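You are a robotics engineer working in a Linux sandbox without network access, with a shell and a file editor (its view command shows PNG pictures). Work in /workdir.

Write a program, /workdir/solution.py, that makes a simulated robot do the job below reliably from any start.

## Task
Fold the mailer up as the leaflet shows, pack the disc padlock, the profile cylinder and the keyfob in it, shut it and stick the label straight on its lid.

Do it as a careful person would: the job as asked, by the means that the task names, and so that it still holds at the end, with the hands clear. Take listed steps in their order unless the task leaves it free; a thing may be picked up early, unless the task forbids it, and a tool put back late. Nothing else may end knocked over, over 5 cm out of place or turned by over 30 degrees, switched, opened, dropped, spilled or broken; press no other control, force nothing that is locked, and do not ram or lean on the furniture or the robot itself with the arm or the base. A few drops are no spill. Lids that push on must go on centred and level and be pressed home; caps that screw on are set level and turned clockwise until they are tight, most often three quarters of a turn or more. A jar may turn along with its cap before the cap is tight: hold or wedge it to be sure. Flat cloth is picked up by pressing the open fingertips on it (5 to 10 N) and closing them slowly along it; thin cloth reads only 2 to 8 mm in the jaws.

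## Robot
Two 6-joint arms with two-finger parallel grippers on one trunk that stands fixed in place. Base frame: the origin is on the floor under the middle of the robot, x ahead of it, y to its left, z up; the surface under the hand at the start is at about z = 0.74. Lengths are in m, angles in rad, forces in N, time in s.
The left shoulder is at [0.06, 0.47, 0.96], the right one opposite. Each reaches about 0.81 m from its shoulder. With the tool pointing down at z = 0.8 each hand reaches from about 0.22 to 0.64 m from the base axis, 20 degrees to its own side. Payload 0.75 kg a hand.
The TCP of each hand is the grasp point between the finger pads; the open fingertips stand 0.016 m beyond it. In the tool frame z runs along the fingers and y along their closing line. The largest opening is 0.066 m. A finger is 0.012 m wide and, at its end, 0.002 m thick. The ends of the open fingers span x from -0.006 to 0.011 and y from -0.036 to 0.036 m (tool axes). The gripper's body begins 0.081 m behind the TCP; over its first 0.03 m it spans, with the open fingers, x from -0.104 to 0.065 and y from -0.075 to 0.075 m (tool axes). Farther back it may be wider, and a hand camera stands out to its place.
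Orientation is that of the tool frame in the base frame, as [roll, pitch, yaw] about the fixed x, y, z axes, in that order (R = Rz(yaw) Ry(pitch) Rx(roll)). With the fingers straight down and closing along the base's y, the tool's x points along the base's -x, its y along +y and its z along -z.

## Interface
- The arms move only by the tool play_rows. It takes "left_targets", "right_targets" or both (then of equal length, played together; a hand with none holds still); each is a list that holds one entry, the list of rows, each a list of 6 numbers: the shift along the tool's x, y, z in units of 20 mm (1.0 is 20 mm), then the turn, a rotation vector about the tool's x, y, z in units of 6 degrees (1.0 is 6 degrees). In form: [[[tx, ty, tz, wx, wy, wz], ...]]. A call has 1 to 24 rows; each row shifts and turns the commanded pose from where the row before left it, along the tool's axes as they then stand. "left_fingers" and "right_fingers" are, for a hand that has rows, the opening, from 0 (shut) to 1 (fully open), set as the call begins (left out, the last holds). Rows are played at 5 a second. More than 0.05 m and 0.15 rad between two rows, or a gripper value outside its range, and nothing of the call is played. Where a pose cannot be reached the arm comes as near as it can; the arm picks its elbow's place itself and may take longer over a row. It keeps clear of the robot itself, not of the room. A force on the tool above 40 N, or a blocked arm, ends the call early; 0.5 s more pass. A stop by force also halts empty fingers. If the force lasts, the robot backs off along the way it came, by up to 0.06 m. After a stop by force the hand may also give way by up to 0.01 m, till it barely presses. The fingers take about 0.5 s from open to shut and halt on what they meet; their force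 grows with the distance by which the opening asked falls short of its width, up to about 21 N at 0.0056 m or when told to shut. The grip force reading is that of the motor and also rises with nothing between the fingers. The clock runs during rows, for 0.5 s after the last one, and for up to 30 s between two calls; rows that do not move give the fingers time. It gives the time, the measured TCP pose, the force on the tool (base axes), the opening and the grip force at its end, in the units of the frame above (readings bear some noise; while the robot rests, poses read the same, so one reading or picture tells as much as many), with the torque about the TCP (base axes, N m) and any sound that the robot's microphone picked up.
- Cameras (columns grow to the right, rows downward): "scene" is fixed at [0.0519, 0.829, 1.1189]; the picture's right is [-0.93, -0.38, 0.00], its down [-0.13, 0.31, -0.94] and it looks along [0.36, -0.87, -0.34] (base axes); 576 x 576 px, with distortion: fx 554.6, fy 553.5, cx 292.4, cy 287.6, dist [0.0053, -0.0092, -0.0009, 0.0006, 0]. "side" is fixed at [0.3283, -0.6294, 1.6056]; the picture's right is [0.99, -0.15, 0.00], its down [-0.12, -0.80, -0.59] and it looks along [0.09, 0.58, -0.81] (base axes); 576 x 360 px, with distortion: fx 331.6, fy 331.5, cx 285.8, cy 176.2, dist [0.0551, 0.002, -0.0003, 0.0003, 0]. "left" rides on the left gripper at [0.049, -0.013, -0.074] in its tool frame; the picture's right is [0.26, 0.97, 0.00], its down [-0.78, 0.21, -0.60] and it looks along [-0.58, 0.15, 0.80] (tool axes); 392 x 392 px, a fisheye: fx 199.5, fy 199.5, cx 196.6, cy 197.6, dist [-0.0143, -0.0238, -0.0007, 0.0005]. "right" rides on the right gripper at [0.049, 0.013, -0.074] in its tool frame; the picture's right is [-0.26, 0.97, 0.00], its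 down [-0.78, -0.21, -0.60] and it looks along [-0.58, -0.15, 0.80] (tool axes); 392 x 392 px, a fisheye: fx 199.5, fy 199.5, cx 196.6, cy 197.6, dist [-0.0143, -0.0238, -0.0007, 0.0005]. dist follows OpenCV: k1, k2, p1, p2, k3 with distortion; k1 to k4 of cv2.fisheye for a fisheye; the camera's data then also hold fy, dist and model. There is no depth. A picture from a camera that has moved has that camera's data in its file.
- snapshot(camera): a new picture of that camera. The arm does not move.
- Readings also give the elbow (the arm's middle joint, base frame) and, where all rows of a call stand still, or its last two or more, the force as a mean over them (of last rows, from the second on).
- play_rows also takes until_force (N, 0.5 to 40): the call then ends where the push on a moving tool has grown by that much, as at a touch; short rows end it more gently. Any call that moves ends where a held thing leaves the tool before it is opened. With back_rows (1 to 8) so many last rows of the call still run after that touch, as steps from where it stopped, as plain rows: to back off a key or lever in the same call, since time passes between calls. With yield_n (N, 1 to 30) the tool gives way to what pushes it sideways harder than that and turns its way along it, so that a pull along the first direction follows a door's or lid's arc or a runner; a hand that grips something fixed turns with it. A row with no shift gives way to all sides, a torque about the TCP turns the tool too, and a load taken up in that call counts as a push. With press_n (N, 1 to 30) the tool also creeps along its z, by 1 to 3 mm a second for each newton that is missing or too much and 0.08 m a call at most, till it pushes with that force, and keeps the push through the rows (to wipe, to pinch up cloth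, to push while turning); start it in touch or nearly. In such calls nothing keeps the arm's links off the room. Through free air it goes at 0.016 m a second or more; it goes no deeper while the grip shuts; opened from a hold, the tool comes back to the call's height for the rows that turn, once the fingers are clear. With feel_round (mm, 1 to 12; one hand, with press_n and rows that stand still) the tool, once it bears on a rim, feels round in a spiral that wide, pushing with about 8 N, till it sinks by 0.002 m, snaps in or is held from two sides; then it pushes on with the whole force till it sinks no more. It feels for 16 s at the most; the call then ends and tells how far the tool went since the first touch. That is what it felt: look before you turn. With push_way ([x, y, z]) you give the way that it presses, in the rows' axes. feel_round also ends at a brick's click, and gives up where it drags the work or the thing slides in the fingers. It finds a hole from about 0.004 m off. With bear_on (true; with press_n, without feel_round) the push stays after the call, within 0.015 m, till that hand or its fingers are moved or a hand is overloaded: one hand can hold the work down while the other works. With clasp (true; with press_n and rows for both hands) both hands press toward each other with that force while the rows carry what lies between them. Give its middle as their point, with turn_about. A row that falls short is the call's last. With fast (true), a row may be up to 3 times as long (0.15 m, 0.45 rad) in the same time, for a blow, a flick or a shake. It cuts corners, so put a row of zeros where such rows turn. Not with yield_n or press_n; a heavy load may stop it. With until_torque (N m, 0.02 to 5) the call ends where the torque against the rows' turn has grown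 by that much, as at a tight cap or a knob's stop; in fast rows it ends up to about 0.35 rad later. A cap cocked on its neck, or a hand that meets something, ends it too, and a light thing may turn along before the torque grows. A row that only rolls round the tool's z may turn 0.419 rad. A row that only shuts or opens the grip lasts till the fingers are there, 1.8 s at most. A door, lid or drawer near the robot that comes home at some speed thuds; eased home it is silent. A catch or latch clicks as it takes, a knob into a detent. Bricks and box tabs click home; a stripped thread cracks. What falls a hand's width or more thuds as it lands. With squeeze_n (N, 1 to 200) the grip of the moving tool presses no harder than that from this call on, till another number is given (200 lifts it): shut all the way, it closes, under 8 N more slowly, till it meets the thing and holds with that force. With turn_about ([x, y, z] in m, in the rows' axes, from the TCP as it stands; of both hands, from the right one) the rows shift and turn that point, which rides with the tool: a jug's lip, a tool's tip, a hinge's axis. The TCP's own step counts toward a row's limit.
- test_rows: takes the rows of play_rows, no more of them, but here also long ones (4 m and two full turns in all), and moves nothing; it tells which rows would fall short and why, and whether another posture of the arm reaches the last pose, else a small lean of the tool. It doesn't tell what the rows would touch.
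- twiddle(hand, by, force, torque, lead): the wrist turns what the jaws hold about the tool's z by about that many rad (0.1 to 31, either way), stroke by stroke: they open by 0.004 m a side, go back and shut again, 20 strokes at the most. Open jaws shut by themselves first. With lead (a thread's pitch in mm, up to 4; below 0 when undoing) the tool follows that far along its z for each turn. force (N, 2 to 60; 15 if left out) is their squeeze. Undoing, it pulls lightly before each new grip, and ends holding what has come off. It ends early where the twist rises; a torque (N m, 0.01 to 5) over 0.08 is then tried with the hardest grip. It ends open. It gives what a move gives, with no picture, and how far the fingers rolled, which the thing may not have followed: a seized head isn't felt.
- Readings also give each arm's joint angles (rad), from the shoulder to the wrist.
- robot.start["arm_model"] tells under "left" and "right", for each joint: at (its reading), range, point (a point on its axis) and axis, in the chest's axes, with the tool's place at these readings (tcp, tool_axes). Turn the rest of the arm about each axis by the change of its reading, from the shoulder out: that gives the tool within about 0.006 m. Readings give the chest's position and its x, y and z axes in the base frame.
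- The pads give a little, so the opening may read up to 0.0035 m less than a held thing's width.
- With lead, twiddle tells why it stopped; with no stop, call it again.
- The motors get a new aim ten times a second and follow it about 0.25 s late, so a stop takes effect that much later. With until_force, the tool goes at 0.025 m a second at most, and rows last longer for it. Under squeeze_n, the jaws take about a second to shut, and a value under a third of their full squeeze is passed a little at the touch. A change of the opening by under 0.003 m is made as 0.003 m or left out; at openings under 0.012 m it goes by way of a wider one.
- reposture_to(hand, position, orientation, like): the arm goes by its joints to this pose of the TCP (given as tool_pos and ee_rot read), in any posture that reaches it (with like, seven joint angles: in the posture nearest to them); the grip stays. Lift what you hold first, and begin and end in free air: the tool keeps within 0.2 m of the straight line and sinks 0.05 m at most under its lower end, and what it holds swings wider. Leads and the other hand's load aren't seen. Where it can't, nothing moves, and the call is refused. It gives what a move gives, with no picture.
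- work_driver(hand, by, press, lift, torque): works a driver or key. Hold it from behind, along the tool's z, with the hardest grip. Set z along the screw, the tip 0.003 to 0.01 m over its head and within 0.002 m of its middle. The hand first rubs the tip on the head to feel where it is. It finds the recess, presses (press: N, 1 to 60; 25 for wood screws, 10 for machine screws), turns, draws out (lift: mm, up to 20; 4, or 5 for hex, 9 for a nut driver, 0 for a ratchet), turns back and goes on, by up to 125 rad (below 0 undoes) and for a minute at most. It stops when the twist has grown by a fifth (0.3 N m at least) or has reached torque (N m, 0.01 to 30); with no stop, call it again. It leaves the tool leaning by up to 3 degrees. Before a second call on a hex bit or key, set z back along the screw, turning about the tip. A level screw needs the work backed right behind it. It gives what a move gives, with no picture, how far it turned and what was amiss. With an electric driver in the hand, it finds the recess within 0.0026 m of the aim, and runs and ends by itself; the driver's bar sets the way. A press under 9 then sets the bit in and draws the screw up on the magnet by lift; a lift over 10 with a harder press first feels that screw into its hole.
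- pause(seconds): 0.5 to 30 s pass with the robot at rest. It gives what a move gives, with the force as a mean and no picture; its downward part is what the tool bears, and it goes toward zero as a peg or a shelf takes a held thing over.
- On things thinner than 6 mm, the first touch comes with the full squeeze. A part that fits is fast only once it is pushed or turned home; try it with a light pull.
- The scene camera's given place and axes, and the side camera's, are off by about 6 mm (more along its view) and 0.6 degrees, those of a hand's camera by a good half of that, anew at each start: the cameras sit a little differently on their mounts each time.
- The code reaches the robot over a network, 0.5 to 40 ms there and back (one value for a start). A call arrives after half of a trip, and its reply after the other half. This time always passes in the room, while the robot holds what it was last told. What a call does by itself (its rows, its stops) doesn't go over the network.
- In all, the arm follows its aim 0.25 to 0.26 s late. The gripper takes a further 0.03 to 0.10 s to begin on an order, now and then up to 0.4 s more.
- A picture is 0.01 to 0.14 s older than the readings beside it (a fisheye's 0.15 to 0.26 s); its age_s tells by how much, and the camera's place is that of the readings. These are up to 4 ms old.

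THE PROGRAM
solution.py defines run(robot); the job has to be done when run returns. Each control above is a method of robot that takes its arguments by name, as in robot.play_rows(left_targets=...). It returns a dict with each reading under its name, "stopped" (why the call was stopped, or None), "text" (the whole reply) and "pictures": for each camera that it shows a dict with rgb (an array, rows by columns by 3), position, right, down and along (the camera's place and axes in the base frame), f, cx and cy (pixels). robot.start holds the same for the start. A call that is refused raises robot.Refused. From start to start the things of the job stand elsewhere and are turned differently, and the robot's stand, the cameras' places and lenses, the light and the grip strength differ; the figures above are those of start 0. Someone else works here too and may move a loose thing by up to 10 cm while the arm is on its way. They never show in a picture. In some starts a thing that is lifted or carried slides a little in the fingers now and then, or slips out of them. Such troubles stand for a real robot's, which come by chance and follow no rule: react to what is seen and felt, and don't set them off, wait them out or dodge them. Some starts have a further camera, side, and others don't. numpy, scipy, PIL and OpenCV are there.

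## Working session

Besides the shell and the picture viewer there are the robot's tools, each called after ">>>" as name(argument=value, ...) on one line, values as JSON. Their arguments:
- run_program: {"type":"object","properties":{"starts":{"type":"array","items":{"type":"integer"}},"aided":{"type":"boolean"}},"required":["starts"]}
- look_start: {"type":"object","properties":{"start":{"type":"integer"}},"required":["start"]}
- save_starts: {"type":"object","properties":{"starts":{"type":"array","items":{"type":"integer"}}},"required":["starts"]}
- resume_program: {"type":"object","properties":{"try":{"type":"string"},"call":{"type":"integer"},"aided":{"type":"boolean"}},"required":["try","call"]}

Start 0 reads:
clock: 0.0
left_tool_pos: [0.4099, 0.2359, 1.0051]
left_ee_rot: [3.135, -0.012, 3.138]
left_ft_force: [0.7, -0.8, 0.8]
left_moment: [0.02, 0.0, -0.03]
left_gripper_width: 0.0659
left_finger_force: 0.1
left_joint angles: [0.59, 0.229, 0.0, 1.456, 0.002, 1.473, 0.585]
left_elbow: [0.1651, 0.4, 1.239]
right_tool_pos: [0.3295, -0.1256, 1.0017]
right_ee_rot: [-3.129, -0.009, -3.138]
right_ft_force: [0.4, 0.1, 0.1]
right_moment: [-0.04, 0.03, 0.0]
right_gripper_width: 0.0659
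right_finger_force: 0.0
right_joint angles: [0.908, 0.286, 0.0, 1.382, 0.0, 1.489, 0.902]
right_elbow: [0.147, -0.358, 1.2309]
chest position: [0.0002, 0.0001, 0.96]
chest axes: [[1.0, -0.0004, 0.0], [0.0004, 1.0, 0.0], [0.0, 0.0, 1.0]]
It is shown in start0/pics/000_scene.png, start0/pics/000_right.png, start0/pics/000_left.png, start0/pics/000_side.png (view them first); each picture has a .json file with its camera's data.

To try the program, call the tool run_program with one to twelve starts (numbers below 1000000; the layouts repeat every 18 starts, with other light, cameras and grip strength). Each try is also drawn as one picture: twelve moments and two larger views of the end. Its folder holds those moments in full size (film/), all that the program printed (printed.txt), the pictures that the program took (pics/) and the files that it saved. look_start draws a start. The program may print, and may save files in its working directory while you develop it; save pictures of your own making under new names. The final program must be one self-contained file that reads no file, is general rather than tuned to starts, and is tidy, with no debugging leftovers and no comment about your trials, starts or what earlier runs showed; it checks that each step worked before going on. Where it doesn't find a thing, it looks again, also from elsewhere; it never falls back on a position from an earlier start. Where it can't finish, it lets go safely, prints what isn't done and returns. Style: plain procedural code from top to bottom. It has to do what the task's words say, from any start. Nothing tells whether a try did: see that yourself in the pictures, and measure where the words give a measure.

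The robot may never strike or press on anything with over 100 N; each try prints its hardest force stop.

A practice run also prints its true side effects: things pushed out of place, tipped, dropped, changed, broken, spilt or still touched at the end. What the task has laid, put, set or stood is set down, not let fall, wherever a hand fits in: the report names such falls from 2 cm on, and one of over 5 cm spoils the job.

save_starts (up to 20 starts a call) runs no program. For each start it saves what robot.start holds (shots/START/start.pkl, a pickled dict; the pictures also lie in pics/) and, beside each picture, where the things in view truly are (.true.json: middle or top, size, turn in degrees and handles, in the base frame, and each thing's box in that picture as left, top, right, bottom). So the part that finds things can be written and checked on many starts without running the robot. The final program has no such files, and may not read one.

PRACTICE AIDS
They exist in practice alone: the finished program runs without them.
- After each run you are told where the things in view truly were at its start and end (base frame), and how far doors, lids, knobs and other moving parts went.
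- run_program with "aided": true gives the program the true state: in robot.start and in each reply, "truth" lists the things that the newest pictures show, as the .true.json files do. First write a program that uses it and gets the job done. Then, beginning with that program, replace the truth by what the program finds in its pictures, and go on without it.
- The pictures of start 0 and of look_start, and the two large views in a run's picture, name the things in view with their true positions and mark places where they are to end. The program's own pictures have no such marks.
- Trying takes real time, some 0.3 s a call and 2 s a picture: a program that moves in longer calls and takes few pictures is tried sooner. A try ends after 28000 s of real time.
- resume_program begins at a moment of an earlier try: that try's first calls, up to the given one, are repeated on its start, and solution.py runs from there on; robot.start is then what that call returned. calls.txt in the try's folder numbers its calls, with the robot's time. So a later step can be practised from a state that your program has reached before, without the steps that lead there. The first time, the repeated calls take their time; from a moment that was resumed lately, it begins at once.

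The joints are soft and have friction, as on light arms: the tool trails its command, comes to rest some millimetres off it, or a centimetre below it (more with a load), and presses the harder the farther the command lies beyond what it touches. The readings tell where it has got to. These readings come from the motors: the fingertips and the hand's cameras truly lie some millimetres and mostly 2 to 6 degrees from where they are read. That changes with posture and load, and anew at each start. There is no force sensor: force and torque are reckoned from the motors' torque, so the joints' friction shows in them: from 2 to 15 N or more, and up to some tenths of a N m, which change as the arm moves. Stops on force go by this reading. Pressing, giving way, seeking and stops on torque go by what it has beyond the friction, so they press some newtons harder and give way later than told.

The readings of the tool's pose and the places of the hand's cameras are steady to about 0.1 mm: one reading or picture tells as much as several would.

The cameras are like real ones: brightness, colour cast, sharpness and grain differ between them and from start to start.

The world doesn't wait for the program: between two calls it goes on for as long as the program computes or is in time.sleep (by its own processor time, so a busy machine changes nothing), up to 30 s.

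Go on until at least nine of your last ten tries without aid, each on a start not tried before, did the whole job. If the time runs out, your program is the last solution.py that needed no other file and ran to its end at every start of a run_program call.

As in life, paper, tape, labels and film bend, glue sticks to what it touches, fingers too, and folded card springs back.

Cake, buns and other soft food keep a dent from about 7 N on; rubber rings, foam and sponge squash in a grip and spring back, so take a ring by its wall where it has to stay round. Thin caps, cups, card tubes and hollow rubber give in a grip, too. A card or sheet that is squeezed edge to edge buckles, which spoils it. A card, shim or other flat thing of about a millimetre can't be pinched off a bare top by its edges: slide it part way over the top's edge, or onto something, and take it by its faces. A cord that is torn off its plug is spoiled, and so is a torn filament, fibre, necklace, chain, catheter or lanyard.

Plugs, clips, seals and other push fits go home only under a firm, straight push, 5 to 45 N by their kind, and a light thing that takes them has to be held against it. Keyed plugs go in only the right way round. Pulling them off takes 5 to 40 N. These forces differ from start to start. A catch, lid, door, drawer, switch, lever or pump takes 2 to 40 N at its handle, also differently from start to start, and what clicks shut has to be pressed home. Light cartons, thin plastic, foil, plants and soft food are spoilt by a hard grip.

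```bash
cd /workdir; ls -laR . | head -60; nproc; free -g; python3 -c "import sys, numpy, scipy, cv2; print(sys.version, numpy.__version__, scipy.__version__, cv2.__version__)"
```

```text
.:
total 16
drwxr-xr-x  4 agent agent 4096 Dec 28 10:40 .
drwxr-xr-x 22 root  root  4096 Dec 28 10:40 ..
drwxr-xr-x  2 agent agent 4096 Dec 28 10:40 pics
drwxr-xr-x  3 agent agent 4096 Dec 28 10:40 start0

./pics:
total 8
drwxr-xr-x 2 agent agent 4096 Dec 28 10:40 .
drwxr-xr-x 4 agent agent 4096 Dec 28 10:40 ..

./start0:
total 12
drwxr-xr-x 3 agent agent 4096 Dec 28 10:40 .
drwxr-xr-x 4 agent agent 4096 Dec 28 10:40 ..
drwxr-xr-x 2 agent agent 4096 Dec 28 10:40 pics

./start0/pics:
total 1128
drwxr-xr-x 2 agent agent   4096 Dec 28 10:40 .
drwxr-xr-x 3 agent agent   4096 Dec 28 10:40 ..
-rw-r--r-- 1 agent agent    276 Jan  1  1970 000_left.json
-rw-r--r-- 1 agent agent 222785 Jan  1  1970 000_left.png
-rw-r--r-- 1 agent agent    279 Jan  1  1970 000_right.json
-rw-r--r-- 1 agent agent 220505 Jan  1  1970 000_right.png
-rw-r--r-- 1 agent agent    277 Jan  1  1970 000_scene.json
-rw-r--r-- 1 agent agent 405785 Jan  1  1970 000_scene.png
-rw-r--r-- 1 agent agent    276 Jan  1  1970 000_side.json
-rw-r--r-- 1 agent agent 273993 Jan  1  1970 000_side.png
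2
               total        used        free      shared  buff/cache   available
Mem:               3           0           3           0           0           3
Swap:              0           0           0
3.13.15 (main, Aug  5 2026, 12:25:43) [GCC 15.3.0] 2.3.5 1.16.1 4.12.0
```

View /workdir/start0/pics/000_scene.png

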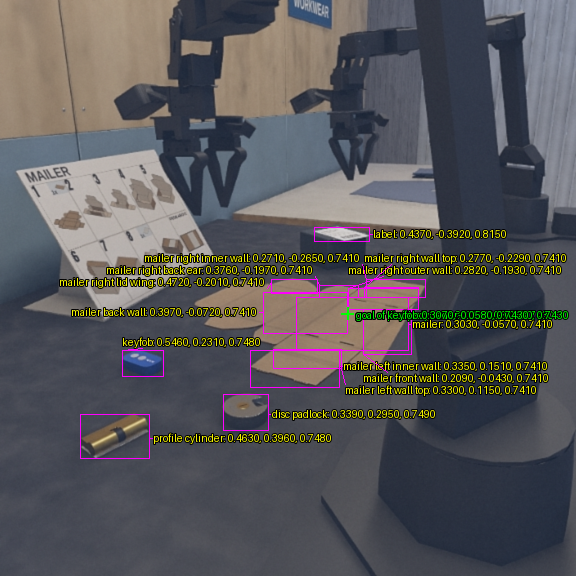

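View /workdir/start0/pics/000_right.png

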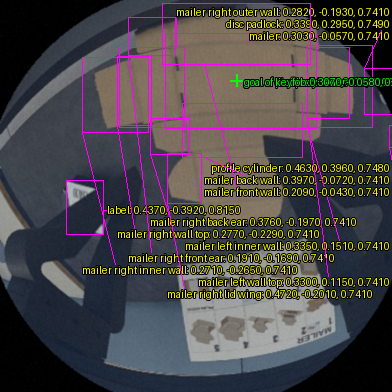

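View /workdir/start0/pics/000_left.png

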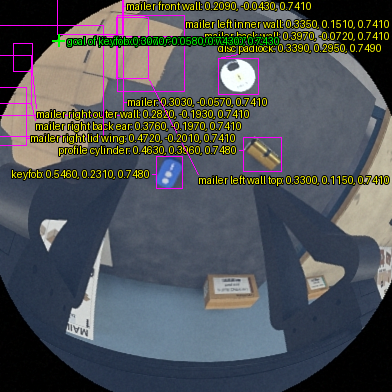

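View /workdir/start0/pics/000_side.png

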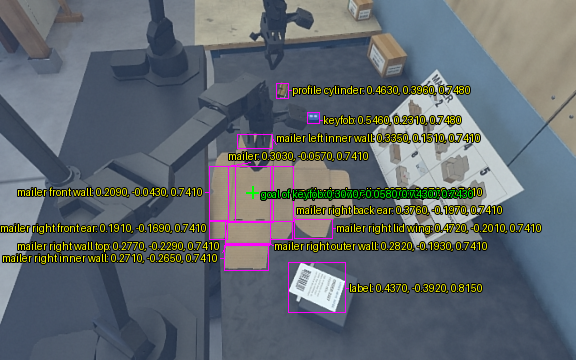

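>>> save_starts(starts=[0,1,2,3,4,5,6,7,8,9,10,11,12,13,14,15,16,17])

```text
shots/0: start.pkl, pics/000_scene.true.json, pics/000_right.true.json, pics/000_left.true.json, pics/000_side.true.json
shots/1: start.pkl, pics/000_scene.true.json, pics/000_right.true.json, pics/000_left.true.json, pics/000_side.true.json
shots/2: start.pkl, pics/000_scene.true.json, pics/000_right.true.json, pics/000_left.true.json, pics/000_side.true.json
shots/3: start.pkl, pics/000_scene.true.json, pics/000_right.true.json, pics/000_left.true.json, pics/000_side.true.json
shots/4: start.pkl, pics/000_scene.true.json, pics/000_right.true.json, pics/000_left.true.json, pics/000_side.true.json
shots/5: start.pkl, pics/000_scene.true.json, pics/000_right.true.json, pics/000_left.true.json, pics/000_side.true.json
shots/6: start.pkl, pics/000_scene.true.json, pics/000_right.true.json, pics/000_left.true.json, pics/000_side.true.json
shots/7: start.pkl, pics/000_scene.true.json, pics/000_right.true.json, pics/000_left.true.json, pics/000_side.true.json
shots/8: start.pkl, pics/000_scene.true.json, pics/000_right.true.json, pics/000_left.true.json, pics/000_side.true.json
shots/9: start.pkl, pics/000_scene.true.json, pics/000_right.true.json, pics/000_left.true.json, pics/000_side.true.json
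shots/10: start.pkl, pics/000_scene.true.json, pics/000_right.true.json, pics/000_left.true.json, pics/000_side.true.json
shots/11: start.pkl, pics/000_scene.true.json, pics/000_right.true.json, pics/000_left.true.json, pics/000_side.true.json
shots/12: start.pkl, pics/000_scene.true.json, pics/000_right.true.json, pics/000_left.true.json, pics/000_side.true.json
shots/13: start.pkl, pics/000_scene.true.json, pics/000_right.true.json, pics/000_left.true.json, pics/000_side.true.json
shots/14: start.pkl, pics/000_scene.true.json, pics/000_right.true.json, pics/000_left.true.json, pics/000_side.true.json
shots/15: start.pkl, pics/000_scene.true.json, pics/000_right.true.json, pics/000_left.true.json, pics/000_side.true.json
shots/16: start.pkl, pics/000_scene.true.json, pics/000_right.true.json, pics/000_left.true.json, pics/000_side.true.json
shots/17: start.pkl, pics/000_scene.true.json, pics/000_right.true.json, pics/000_left.true.json, pics/000_side.true.json
```

```bash
cd /workdir; cat start0/pics/*.json; ls -R shots | head -40; ls pics | head
```

```text
{"position": [0.3624, 0.2214, 1.0799], "right": [-0.2513, 0.9679, 0.0102], "down": [0.7842, 0.1974, 0.5884], "along": [0.5674, 0.1558, -0.8085], "f": 199.5, "cx": 196.6, "cy": 197.6, "fy": 199.5, "dist": [-0.0143, -0.0238, -0.0007, 0.0005], "model": "fisheye", "age_s": 0.166}{"position": [0.2811, -0.1117, 1.0767], "right": [0.2543, 0.9671, -0.0137], "down": [0.7816, -0.1971, 0.5918], "along": [0.5696, -0.1611, -0.8059], "f": 199.5, "cx": 196.6, "cy": 197.6, "fy": 199.5, "dist": [-0.0143, -0.0238, -0.0007, 0.0005], "model": "fisheye", "age_s": 0.202}{"position": [0.0519, 0.829, 1.1189], "right": [-0.9251, -0.3796, 0.0], "down": [-0.1273, 0.3102, -0.9421], "along": [0.3576, -0.8716, -0.3353], "f": 554.6, "cx": 292.4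, "cy": 287.6, "fy": 553.5, "dist": [0.0053, -0.0092, -0.0009, 0.0006, 0], "model": "radial", "age_s": 0.103}{"position": [0.3283, -0.6294, 1.6056], "right": [0.9892, -0.1464, 0.0], "down": [-0.1186, -0.8015, -0.5862], "along": [0.0858, 0.5798, -0.8102], "f": 331.6, "cx": 285.8, "cy": 176.2, "fy": 331.5, "dist": [0.0551, 0.002, -0.0003, 0.0003, 0], "model": "radial", "age_s": 0.102}shots:
0
1
10
11
12
13
14
15
16
17
2
3
4
5
6
7
8
9

shots/0:
pics
start.pkl

shots/0/pics:
000_left.json
000_left.png
000_left.true.json
000_right.json
000_right.png
000_right.true.json
000_scene.json
000_scene.png
000_scene.true.json
000_side.json
000_side.png
000_side.true.json

shots/1:
pics
```

```bash
cd /workdir; cat shots/0/pics/000_side.true.json; echo; python3 -c "
import pickle
d=pickle.load(open('shots/0/start.pkl','rb'))
for k,v in d.items():
    if k=='pictures':
        for c,p in v.items(): print(c,{a:(b if a!='rgb' else b.shape) for a,b in p.items()})
    else: print(k,':',v)
"
```

```text
{"time_s": 0.0, "things": [{"name": "mailer", "centre": [0.303, -0.057, 0.741], "size": [0.206, 0.123, 0.003], "yaw": -99.0, "tilt": 0, "foot_top_z": [0.74, 0.743], "box": [228, 166, 273, 222]}, {"name": "disc padlock", "centre": [0.339, 0.295, 0.749], "size": [0.056, 0.058, 0.018], "yaw": 136.0, "tilt": 0, "foot_top_z": [0.74, 0.758]}, {"name": "mailer inside", "top": [0.307, -0.058, 0.743], "size": [0.162, 0.096], "yaw": -99.0}, {"name": "profile cylinder", "centre": [0.463, 0.396, 0.748], "size": [0.07, 0.033, 0.017], "yaw": 71.0, "tilt": 0, "foot_top_z": [0.74, 0.757], "box": [276, 83, 288, 98]}, {"name": "keyfob", "centre": [0.546, 0.231, 0.748], "size": [0.06, 0.036, 0.016], "yaw": -11.0, "tilt": 0, "foot_top_z": [0.74, 0.756], "box": [307, 112, 319, 123]}, {"name": "label", "centre":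 [0.437, -0.392, 0.815], "size": [0.076, 0.114, 0.0], "yaw": -122.0, "tilt": 0, "foot_top_z": [0.814, 0.816], "box": [288, 262, 345, 312]}, {"name": "mailer right outer wall", "centre": [0.282, -0.193, 0.741], "moves": "turns", "axis": [-0.99, 0.15, 0.0], "pivot": [0.287, -0.159, 0.741], "now": 0.0, "shut_open": [90.0, 0.0], "box": [225, 221, 270, 244]}, {"name": "mailer right back ear", "centre": [0.376, -0.197, 0.741], "handles": [[0.369, -0.218, 0.741]], "moves": "turns", "axis": [-0.99, 0.15, 0.0], "pivot": [0.383, -0.17, 0.741], "now": 0.0, "shut_open": [90.0, 0.0], "box": [270, 221, 292, 239]}, {"name": "mailer back wall", "centre": [0.397, -0.072, 0.741], "moves": "turns", "axis": [-0.15, -0.99, 0.0], "pivot": [0.364, -0.066, 0.741], "now": -0.0, "shut_open": [90.0, 0.0], "box": [270, 166, 293, 221]}, {"name": "mailer right wall top", "centre": [0.277, -0.229, 0.741], "moves": "turns", "axis": [-0.99, 0.15, 0.0], "pivot": [0.277, -0.225, 0.741], "now": 0.0, "shut_open": [90.0, 0.0], "box": [226, 243, 269, 245]}, {"name": "mailer left inner wall", "centre": [0.335, 0.151, 0.741], "handles": [[0.339, 0.176, 0.741]], "moves": "turns", "axis": [0.99, -0.15, 0.0], "pivot": [0.33, 0.118, 0.741], "now": 0.0, "shut_open": [90.0, 0.0], "box": [237, 134, 272, 148]}, {"name": "mailer right front ear", "centre": [0.191, -0.169, 0.741], "handles": [[0.192, -0.191, 0.741]], "moves": "turns", "axis": [-0.99, 0.15, 0.0], "pivot": [0.193, -0.141, 0.741], "now": -0.0, "shut_open": [90.0, 0.0], "box": [209, 220, 227, 239]}, {"name": "mailer front wall", "centre": [0.209, -0.043, 0.741], "moves": "turns", "axis": [0.15, 0.99, 0.0], "pivot": [0.242, -0.048, 0.741], "now": 0.0, "shut_open": [90.0, 0.0], "box": [209, 166, 235, 221]}, {"name": "mailer right inner wall", "centre": [0.271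, -0.265, 0.741], "handles": [[0.267, -0.29, 0.741]], "moves": "turns", "axis": [-0.99, 0.15, 0.0], "pivot": [0.276, -0.232, 0.741], "now": 0.0, "shut_open": [90.0, 0.0], "box": [224, 245, 268, 270]}, {"name": "mailer left wall top", "centre": [0.33, 0.115, 0.741], "moves": "turns", "axis": [0.99, -0.15, 0.0], "pivot": [0.329, 0.111, 0.741], "now": 0.0, "shut_open": [90.0, 0.0]}, {"name": "mailer right lid wing", "centre": [0.472, -0.201, 0.741], "handles": [[0.481, -0.228, 0.741]], "moves": "turns", "axis": [-0.99, 0.15, 0.0], "pivot": [0.474, -0.176, 0.741], "now": 0.0, "shut_open": [90.0, 0.0], "box": [294, 219, 332, 238]}]}
stopped : None
text : clock: 0.0
left_tool_pos: [0.4099, 0.2359, 1.0051]
left_ee_rot: [3.135, -0.012, 3.138]
left_ft_force: [0.7, -0.8, 0.8]
left_moment: [0.02, 0.0, -0.03]
left_gripper_width: 0.0659
left_finger_force: 0.1
left_joint angles: [0.59, 0.229, 0.0, 1.456, 0.002, 1.473, 0.585]
left_elbow: [0.1651, 0.4, 1.239]
right_tool_pos: [0.3295, -0.1256, 1.0017]
right_ee_rot: [-3.129, -0.009, -3.138]
right_ft_force: [0.4, 0.1, 0.1]
right_moment: [-0.04, 0.03, 0.0]
right_gripper_width: 0.0659
right_finger_force: 0.0
right_joint angles: [0.908, 0.286, 0.0, 1.382, 0.0, 1.489, 0.902]
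right_elbow: [0.147, -0.358, 1.2309]
chest position: [0.0002, 0.0001, 0.96]
chest axes: [[1.0, -0.0004, 0.0], [0.0004, 1.0, 0.0], [0.0, 0.0, 1.0]]
clock : 0.0
left_tool_pos : [0.4099, 0.2359, 1.0051]
left_ee_rot : [3.135, -0.012, 3.138]
left_ft_force : [0.7, -0.8, 0.8]
left_moment : [0.02, 0.0, -0.03]
left_gripper_width : 0.0659
left_finger_force : 0.1
left_joint angles : [0.59, 0.229, 0.0, 1.456, 0.002, 1.473, 0.585]
left_elbow : [0.1651, 0.4, 1.239]
right_tool_pos : [0.3295, -0.1256, 1.0017]
right_ee_rot : [-3.129, -0.009, -3.138]
right_ft_force : [0.4, 0.1, 0.1]
right_moment : [-0.04, 0.03, 0.0]
right_gripper_width : 0.0659
right_finger_force : 0.0
right_joint angles : [0.908, 0.286, 0.0, 1.382, 0.0, 1.489, 0.902]
right_elbow : [0.147, -0.358, 1.2309]
chest position : [0.0002, 0.0001, 0.96]
chest axes : [[1.0, -0.0004, 0.0], [0.0004, 1.0, 0.0], [0.0, 0.0, 1.0]]
scene {'position': array([0.0519, 0.829 , 1.1189]), 'right': array([-0.9251, -0.3796,  0.    ]), 'down': array([-0.1273,  0.3102, -0.9421]), 'along': array([ 0.3576, -0.8716, -0.3353]), 'f': 554.6, 'cx': 292.4, 'cy': 287.6, 'fy': 553.5, 'dist': array([ 0.0053, -0.0092, -0.0009,  0.0006,  0.    ]), 'model': 'radial', 'age_s': 0.103, 'rgb': (576, 576, 3)}
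right {'position': array([ 0.2811, -0.1117,  1.0767]), 'right': array([ 0.2543,  0.9671, -0.0137]), 'down': array([ 0.7816, -0.1971,  0.5918]), 'along': array([ 0.5696, -0.1611, -0.8059]), 'f': 199.5, 'cx': 196.6, 'cy': 197.6, 'fy': 199.5, 'dist': array([-0.0143, -0.0238, -0.0007,  0.0005]), 'model': 'fisheye', 'age_s': 0.202, 'rgb': (392, 392, 3)}
left {'position': array([0.3624, 0.2214, 1.0799]), 'right': array([-0.2513,  0.9679,  0.0102]), 'down': array([0.7842, 0.1974, 0.5884]), 'along': array([ 0.5674,  0.1558, -0.8085]), 'f': 199.5, 'cx': 196.6, 'cy': 197.6, 'fy': 199.5, 'dist': array([-0.0143, -0.0238, -0.0007,  0.0005]), 'model': 'fisheye', 'age_s': 0.166, 'rgb': (392, 392, 3)}
side {'position': array([ 0.3283, -0.6294,  1.6056]), 'right': array([ 0.9892, -0.1464,  0.    ]), 'down': array([-0.1186, -0.8015, -0.5862]), 'along': array([ 0.0858,  0.5798, -0.8102]), 'f': 331.6, 'cx': 285.8, 'cy': 176.2, 'fy': 331.5, 'dist': array([ 0.0551,  0.002 , -0.0003,  0.0003,  0.    ]), 'model': 'radial', 'age_s': 0.102, 'rgb': (360, 576, 3)}
arm_model : {'left': {'at': [0.58905, 0.22777, 0.0, 1.45595, 0.00122, 1.47288, 0.58521], 'range': [[-3.05433, 3.05433], [-1.81514, 1.22173], [0.0, 0.0], [0.03491, 3.10669], [-3.05433, 3.05433], [-1.8326, 2.19911], [-3.05433, 3.05433]], 'point': [[0.06, 0.47, -0.048], [0.06, 0.47, 0.0], [0.06, 0.47, 0.0], [0.1646, 0.4001, 0.2788], [0.3298, 0.2897, 0.2563], [0.4124, 0.2345, 0.245], [0.411, 0.2353, 0.1402]], 'axis': [[0.0, 0.0, -1.0], [0.5556, 0.8314, 0.0], [0.0, 0.0, 0.0], [0.5556, 0.8314, 0.0], [-0.8261, 0.5521, 0.1127], [0.5555, 0.8315, -0.0013], [0.0132, -0.0073, 0.9999]], 'slides': [False, False, False, False, False, False, False], 'tcp': [0.4098, 0.236, 0.0453], 'tool_axes': [[-0.9999, 0.0029, 0.0124], [0.003, 1.0, 0.0073], [-0.0124, 0.0073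, -0.9999]]}, 'right': {'at': [0.90687, 0.28623, 0.0, 1.38265, 0.00087, 1.48824, 0.90216], 'range': [[-3.05433, 3.05433], [-1.81514, 1.22173], [0.0, 0.0], [0.03491, 3.10669], [-3.05433, 3.05433], [-1.8326, 2.19911], [-3.05433, 3.05433]], 'point': [[0.06, -0.47, -0.048], [0.06, -0.47, 0.0], [0.06, -0.47, 0.0], [0.1474, -0.3583, 0.271], [0.27, -0.2015, 0.2514], [0.3314, -0.1232, 0.2416], [0.3303, -0.1244, 0.1368]], 'axis': [[0.0, 0.0, 1.0], [-0.7876, 0.6162, 0.0], [0.0, 0.0, 0.0], [-0.7876, 0.6162, 0.0], [0.6133, 0.7838, -0.098], [-0.7875, 0.6163, 0.0008], [-0.0102, -0.0117, -0.9999]], 'slides': [False, False, False, False, False, False, False], 'tcp': [0.3294, -0.1255, 0.0419], 'tool_axes': [[-0.9999, -0.0037, 0.0095], [-0.0038, 0.9999, -0.0117], [-0.0094, -0.0117, -0.9999]]}}
```

```bash
cd /workdir; mkdir -p v; python3 -c "
import cv2
for c in ['scene','side','left','right']:
    im=cv2.imread(f'shots/0/pics/000_{c}.png')
    s=2 if c in('scene','side') else 3
    cv2.imwrite(f'v/{c}.png',cv2.resize(im,None,fx=s,fy=s,interpolation=cv2.INTER_CUBIC))
"
```

```text
(no output)
```

View /workdir/v/scene.png

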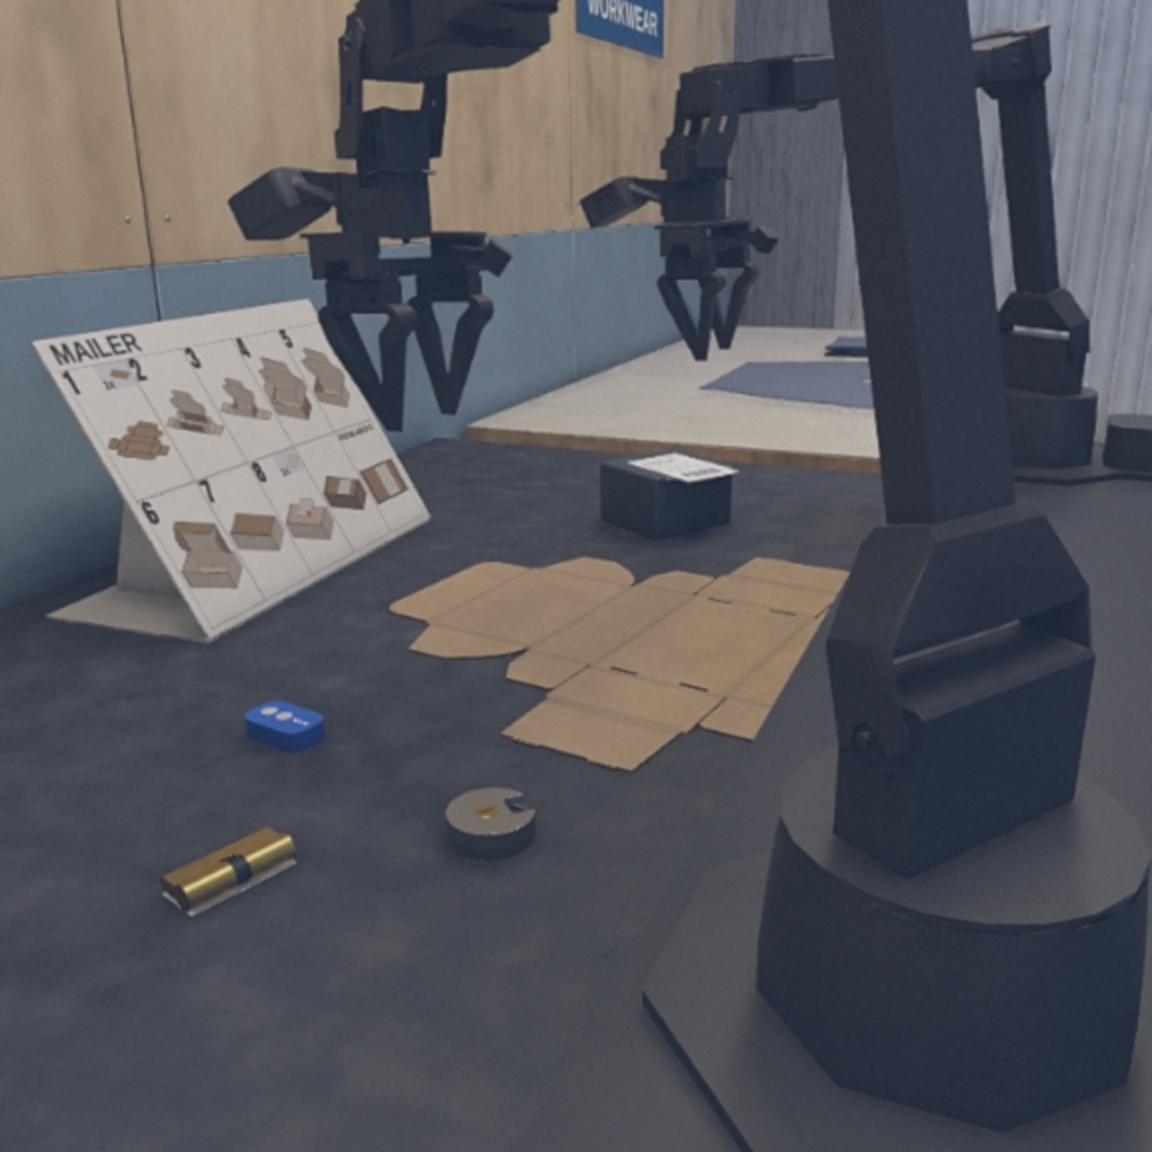

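View /workdir/v/right.png

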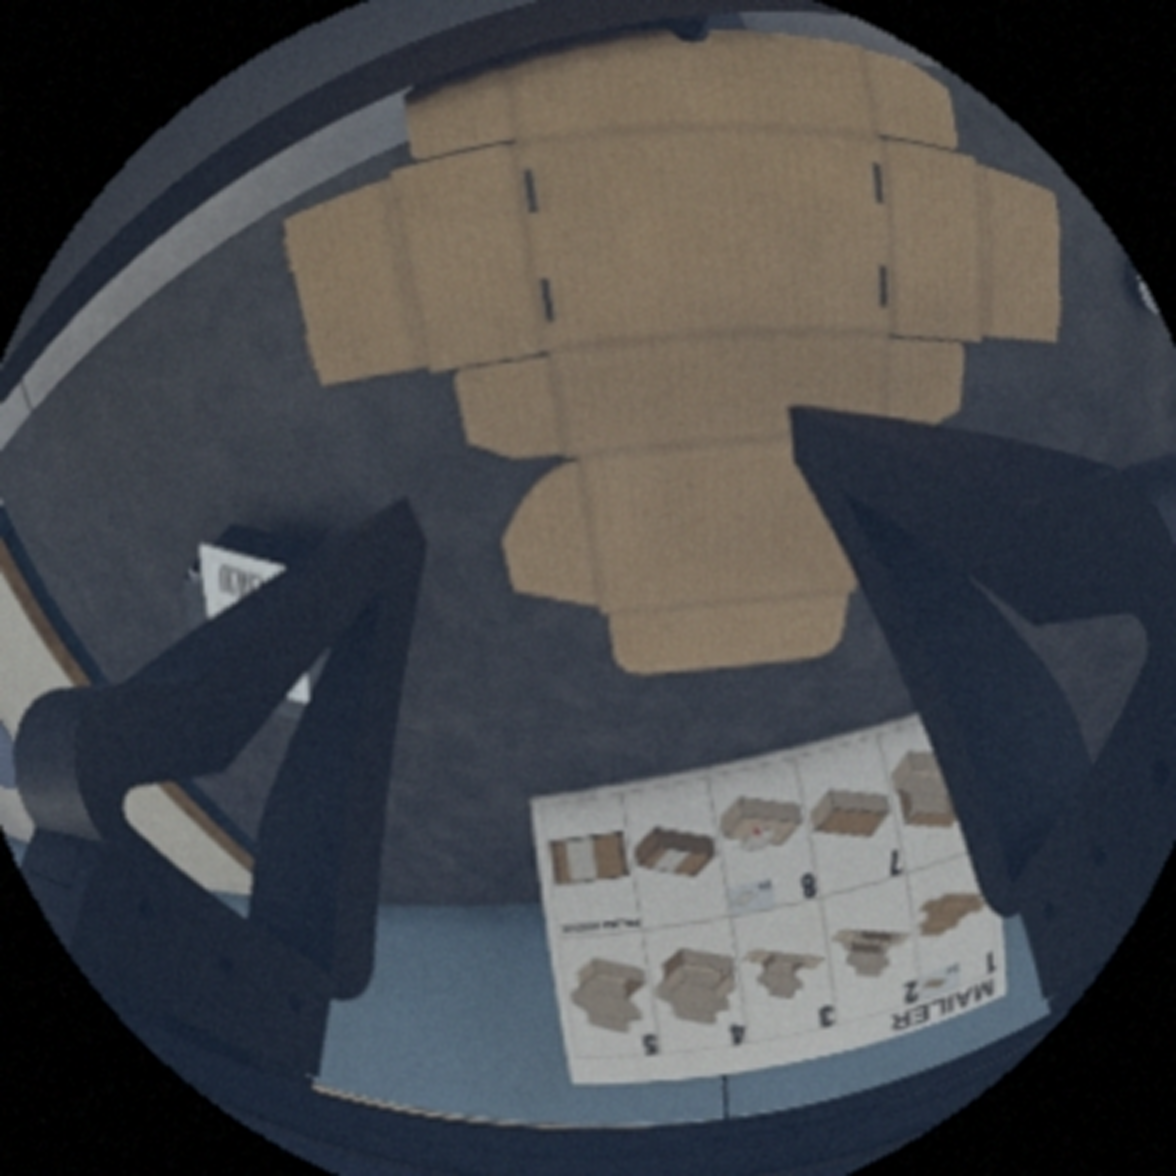

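View /workdir/v/side.png

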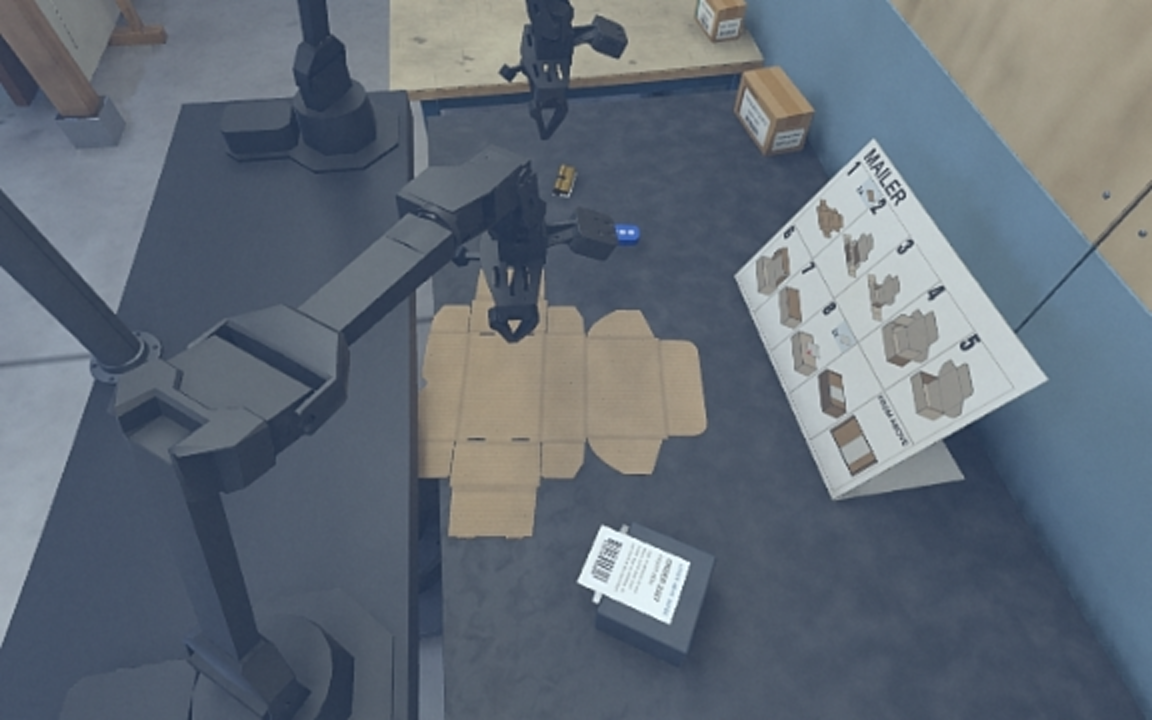

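```bash
cd /workdir; python3 -c "
import cv2, numpy as np
for c in ['side']:
    ims=[cv2.imread(f'shots/{i}/pics/000_{c}.png') for i in range(18)]
    for i,im in enumerate(ims): cv2.putText(im,str(i),(5,25),0,0.9,(0,255,255),2)
    print([im.shape for im in ims])
    for k in range(2):
        cv2.imwrite(f'v/all_{c}{k}.png',np.vstack([np.hstack(ims[k*9+r*3:k*9+r*3+3]) for r in range(3)]))
"
python3 - <<'E'
import json
for i in range(18):
    th={}
    for c in ['scene','side','left','right']:
        for t in json.load(open(f'/workdir/shots/{i}/pics/000_{c}.true.json'))['things']: th[t['name']]=t
    print(i)
    for n,t in th.items():
        if 'moves' not in t: print('   ',n,t.get('centre',t.get('top')),t['size'],t['yaw'])
    print('   ',[n[7:] for n,t in th.items() if 'moves' in t])
E
```

```text
[(360, 576, 3), (360, 576, 3), (360, 576, 3), (360, 576, 3), (360, 576, 3), (360, 576, 3), (360, 576, 3), (360, 576, 3), (360, 576, 3), (360, 576, 3), (360, 576, 3), (360, 576, 3), (360, 576, 3), (360, 576, 3), (360, 576, 3), (360, 576, 3), (360, 576, 3), (360, 576, 3)]
0
    mailer [0.303, -0.057, 0.741] [0.206, 0.123, 0.003] -99.0
    disc padlock [0.339, 0.295, 0.749] [0.056, 0.058, 0.018] 136.0
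    mailer inside [0.307, -0.058, 0.743] [0.162, 0.096] -99.0
    profile cylinder [0.463, 0.396, 0.748] [0.07, 0.033, 0.017] 71.0
    keyfob [0.546, 0.231, 0.748] [0.06, 0.036, 0.016] -11.0
    label [0.437, -0.392, 0.815] [0.076, 0.114, 0.0] -122.0
    ['right outer wall', 'right back ear', 'back wall', 'right wall top', 'left inner wall', 'right front ear', 'front wall', 'right inner wall', 'left wall top', 'right lid wing']
1
    mailer [0.328, 0.007, 0.741] [0.206, 0.123, 0.003] -119.0
    disc padlock [0.646, 0.17, 0.749] [0.056, 0.058, 0.018] 54.0
    mailer inside [0.332, 0.005, 0.743] [0.162, 0.096] -119.0
    profile cylinder [0.367, 0.352, 0.748] [0.07, 0.033, 0.017] 133.0
    keyfob [0.605, 0.354, 0.748] [0.06, 0.036, 0.016] -87.0
    label [0.628, -0.393, 0.815] [0.076, 0.114, 0.0] -56.0
    ['right back ear', 'right outer wall', 'right wall top', 'back wall', 'right inner wall', 'left inner wall', 'right lid wing', 'left wall top', 'right front ear', 'lid']
2
    mailer [0.292, -0.008, 0.741] [0.206, 0.123, 0.003] -63.0
    disc padlock [0.585, 0.332, 0.749] [0.056, 0.058, 0.018] 41.0
    mailer inside [0.296, -0.007, 0.743] [0.162, 0.096] -63.0
    profile cylinder [0.442, 0.353, 0.748] [0.07, 0.033, 0.017] 134.0
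    keyfob [0.493, 0.261, 0.748] [0.06, 0.036, 0.016] -22.0
    label [0.567, -0.322, 0.815] [0.076, 0.114, 0.0] -121.0
    ['right outer wall', 'right back ear', 'right wall top', 'back wall', 'right front ear', 'right inner wall', 'front wall', 'right lid wing', 'lid', 'left outer wall']
3
    mailer [0.271, 0.135, 0.741] [0.206, 0.123, 0.003] -105.0
    disc padlock [0.439, 0.44, 0.749] [0.056, 0.058, 0.018] 42.0
    mailer inside [0.275, 0.134, 0.743] [0.162, 0.096] -105.0
    profile cylinder [0.481, 0.286, 0.748] [0.07, 0.033, 0.017] 109.0
    keyfob [0.601, 0.202, 0.748] [0.06, 0.036, 0.016] 162.0
    label [0.533, -0.281, 0.815] [0.076, 0.114, 0.0] -101.0
    ['right back ear', 'right outer wall', 'right wall top', 'right inner wall', 'back wall', 'right front ear', 'right lid wing', 'left inner wall', 'front wall', 'lid']
4
    mailer [0.271, 0.143, 0.741] [0.206, 0.123, 0.003] -100.0
    disc padlock [0.397, 0.33, 0.749] [0.056, 0.058, 0.018] 36.0
    mailer inside [0.275, 0.142, 0.743] [0.162, 0.096] -100.0
    profile cylinder [0.435, 0.478, 0.748] [0.07, 0.033, 0.017] 145.0
    keyfob [0.555, 0.42, 0.748] [0.06, 0.036, 0.016] 130.0
    label [0.465, -0.291, 0.815] [0.076, 0.114, 0.0] -71.0
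    ['right outer wall', 'right back ear', 'right wall top', 'right inner wall', 'back wall', 'right front ear', 'left inner wall', 'left wall top', 'right lid wing', 'left outer wall']
5
    mailer [0.329, 0.079, 0.741] [0.206, 0.123, 0.003] -78.0
    disc padlock [0.541, 0.305, 0.749] [0.056, 0.058, 0.018] 28.0
    mailer inside [0.333, 0.08, 0.743] [0.162, 0.096] -78.0
    profile cylinder [0.515, 0.435, 0.748] [0.07, 0.033, 0.017] -169.0
    keyfob [0.647, 0.292, 0.748] [0.06, 0.036, 0.016] 92.0
    label [0.461, -0.342, 0.815] [0.076, 0.114, 0.0] -91.0
    ['right front ear', 'right outer wall', 'right wall top', 'front wall', 'right inner wall', 'right back ear', 'left back ear', 'left lid wing', 'left wall top', 'left inner wall']
6
    mailer [0.272, -0.008, 0.741] [0.206, 0.123, 0.003] -106.0
    disc padlock [0.369, 0.318, 0.749] [0.056, 0.058, 0.018] -1.0
    mailer inside [0.276, -0.009, 0.743] [0.162, 0.096] -106.0
    profile cylinder [0.604, 0.251, 0.748] [0.07, 0.033, 0.017] -83.0
    keyfob [0.487, 0.142, 0.748] [0.06, 0.036, 0.016] -140.0
    label [0.529, -0.336, 0.815] [0.076, 0.114, 0.0] -102.0
    ['back wall', 'right back ear', 'lid', 'right outer wall', 'right lid wing', 'right wall top', 'left back ear', 'front wall', 'right inner wall', 'left lid wing']
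7
    mailer [0.292, -0.007, 0.741] [0.206, 0.123, 0.003] -54.0
    disc padlock [0.281, 0.342, 0.749] [0.056, 0.058, 0.018] 102.0
    mailer inside [0.296, -0.005, 0.743] [0.162, 0.096] -54.0
    profile cylinder [0.417, 0.289, 0.748] [0.07, 0.033, 0.017] 34.0
    keyfob [0.591, 0.244, 0.748] [0.06, 0.036, 0.016] 98.0
    label [0.43, -0.369, 0.815] [0.076, 0.114, 0.0] -93.0
    ['left lid wing', 'left back ear', 'front wall', 'lid', 'right front ear', 'tuck flap', 'right outer wall', 'right wall top', 'left wall top', 'left inner wall']
8
    mailer [0.304, -0.038, 0.741] [0.206, 0.123, 0.003] -94.0
    disc padlock [0.332, 0.377, 0.749] [0.056, 0.058, 0.018] 69.0
    mailer inside [0.308, -0.039, 0.743] [0.162, 0.096] -94.0
    profile cylinder [0.631, 0.297, 0.748] [0.07, 0.033, 0.017] -52.0
    keyfob [0.565, 0.172, 0.748] [0.06, 0.036, 0.016] 8.0
    label [0.455, -0.367, 0.815] [0.076, 0.114, 0.0] -82.0
    ['left inner wall', 'left back ear', 'left wall top', 'left outer wall', 'left lid wing', 'right outer wall', 'right back ear', 'back wall', 'right wall top', 'right front ear']
9
    mailer [0.303, 0.05, 0.741] [0.206, 0.123, 0.003] -79.0
    disc padlock [0.36, 0.399, 0.749] [0.056, 0.058, 0.018] 43.0
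    mailer inside [0.307, 0.05, 0.743] [0.162, 0.096] -79.0
    profile cylinder [0.461, 0.341, 0.748] [0.07, 0.033, 0.017] 2.0
    keyfob [0.56, 0.304, 0.748] [0.06, 0.036, 0.016] -168.0
    label [0.467, -0.316, 0.815] [0.076, 0.114, 0.0] -57.0
    ['left lid wing', 'left back ear', 'right outer wall', 'right front ear', 'left inner wall', 'right wall top', 'left wall top', 'front wall', 'right inner wall', 'left outer wall']
10
    mailer [0.297, 0.062, 0.741] [0.206, 0.123, 0.003] -124.0
    disc padlock [0.463, 0.391, 0.749] [0.056, 0.058, 0.018] -151.0
    mailer inside [0.301, 0.06, 0.743] [0.162, 0.096] -124.0
    profile cylinder [0.631, 0.399, 0.748] [0.07, 0.033, 0.017] 115.0
    keyfob [0.503, 0.298, 0.748] [0.06, 0.036, 0.016] -157.0
    label [0.473, -0.328, 0.815] [0.076, 0.114, 0.0] -83.0
    ['right back ear', 'right outer wall', 'right wall top', 'back wall', 'right inner wall', 'right lid wing', 'right front ear', 'lid', 'front wall', 'left back ear']
11
    mailer [0.343, 0.02, 0.741] [0.206, 0.123, 0.003] -62.0
    disc padlock [0.408, 0.386, 0.749] [0.056, 0.058, 0.018] 44.0
    mailer inside [0.346, 0.022, 0.743] [0.162, 0.096] -62.0
    profile cylinder [0.478, 0.303, 0.748] [0.07, 0.033, 0.017] 14.0
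    keyfob [0.68, 0.321, 0.748] [0.06, 0.036, 0.016] -61.0
    label [0.584, -0.309, 0.815] [0.076, 0.114, 0.0] -95.0
    ['left lid wing', 'front wall', 'right outer wall', 'left back ear', 'back wall', 'right front ear', 'right wall top', 'right back ear', 'right inner wall', 'left inner wall']
12
    mailer [0.336, 0.004, 0.741] [0.206, 0.123, 0.003] -64.0
    disc padlock [0.687, 0.405, 0.749] [0.056, 0.058, 0.018] -6.0
    mailer inside [0.34, 0.006, 0.743] [0.162, 0.096] -64.0
    profile cylinder [0.541, 0.304, 0.748] [0.07, 0.033, 0.017] 146.0
    keyfob [0.681, 0.216, 0.748] [0.06, 0.036, 0.016] 13.0
    label [0.5, -0.33, 0.815] [0.076, 0.114, 0.0] -95.0
    ['right outer wall', 'front wall', 'left lid wing', 'back wall', 'right front ear', 'right wall top', 'right back ear', 'left back ear', 'right inner wall', 'left outer wall']
13
    mailer [0.277, 0.023, 0.741] [0.206, 0.123, 0.003] -87.0
    disc padlock [0.247, 0.347, 0.749] [0.056, 0.058, 0.018] 103.0
    mailer inside [0.281, 0.024, 0.743] [0.162, 0.096] -87.0
    profile cylinder [0.487, 0.277, 0.748] [0.07, 0.033, 0.017] 80.0
    keyfob [0.614, 0.178, 0.748] [0.06, 0.036, 0.016] 89.0
    label [0.45, -0.353, 0.815] [0.076, 0.114, 0.0] -114.0
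    ['right back ear', 'right outer wall', 'right wall top', 'left back ear', 'right inner wall', 'left inner wall', 'left wall top', 'back wall', 'left outer wall', 'right lid wing']
14
    mailer [0.305, 0.078, 0.741] [0.206, 0.123, 0.003] -83.0
    disc padlock [0.534, 0.313, 0.749] [0.056, 0.058, 0.018] -169.0
    mailer inside [0.309, 0.078, 0.743] [0.162, 0.096] -83.0
    profile cylinder [0.412, 0.32, 0.748] [0.07, 0.033, 0.017] -10.0
    keyfob [0.63, 0.393, 0.748] [0.06, 0.036, 0.016] 85.0
    label [0.615, -0.258, 0.815] [0.076, 0.114, 0.0] -101.0
    ['right outer wall', 'right wall top', 'right inner wall', 'right back ear', 'right front ear', 'right lid wing', 'back wall', 'front wall', 'lid', 'left back ear']
15
    mailer [0.323, 0.012, 0.741] [0.206, 0.123, 0.003] -58.0
    disc padlock [0.505, 0.297, 0.749] [0.056, 0.058, 0.018] 32.0
    mailer inside [0.326, 0.014, 0.743] [0.162, 0.096] -58.0
    profile cylinder [0.255, 0.37, 0.748] [0.07, 0.033, 0.017] -112.0
    keyfob [0.628, 0.254, 0.748] [0.06, 0.036, 0.016] 68.0
    label [0.419, -0.285, 0.815] [0.076, 0.114, 0.0] -121.0
    ['right outer wall', 'right front ear', 'right wall top', 'front wall', 'right back ear', 'back wall', 'right inner wall', 'left lid wing', 'left outer wall', 'right lid wing']
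16
    mailer [0.279, 0.025, 0.741] [0.206, 0.123, 0.003] -89.0
    disc padlock [0.32, 0.392, 0.749] [0.056, 0.058, 0.018] -54.0
    mailer inside [0.283, 0.025, 0.743] [0.162, 0.096] -89.0
    profile cylinder [0.503, 0.36, 0.748] [0.07, 0.033, 0.017] 54.0
    keyfob [0.478, 0.262, 0.748] [0.06, 0.036, 0.016] -86.0
    label [0.48, -0.379, 0.815] [0.076, 0.114, 0.0] -125.0
    ['right back ear', 'back wall', 'right outer wall', 'right wall top', 'right lid wing', 'lid', 'right inner wall', 'right front ear', 'front wall', 'left back ear']
17
    mailer [0.284, 0.098, 0.741] [0.206, 0.123, 0.003] -123.0
    disc padlock [0.458, 0.31, 0.749] [0.056, 0.058, 0.018] -139.0
    mailer inside [0.287, 0.095, 0.743] [0.162, 0.096] -123.0
    profile cylinder [0.618, 0.406, 0.748] [0.07, 0.033, 0.017] 127.0
    keyfob [0.623, 0.213, 0.748] [0.06, 0.036, 0.016] 121.0
    label [0.517, -0.266, 0.815] [0.076, 0.114, 0.0] -94.0
    ['back wall', 'right back ear', 'right lid wing', 'lid', 'right outer wall', 'left inner wall', 'left wall top', 'right wall top', 'tuck flap', 'left outer wall']
```

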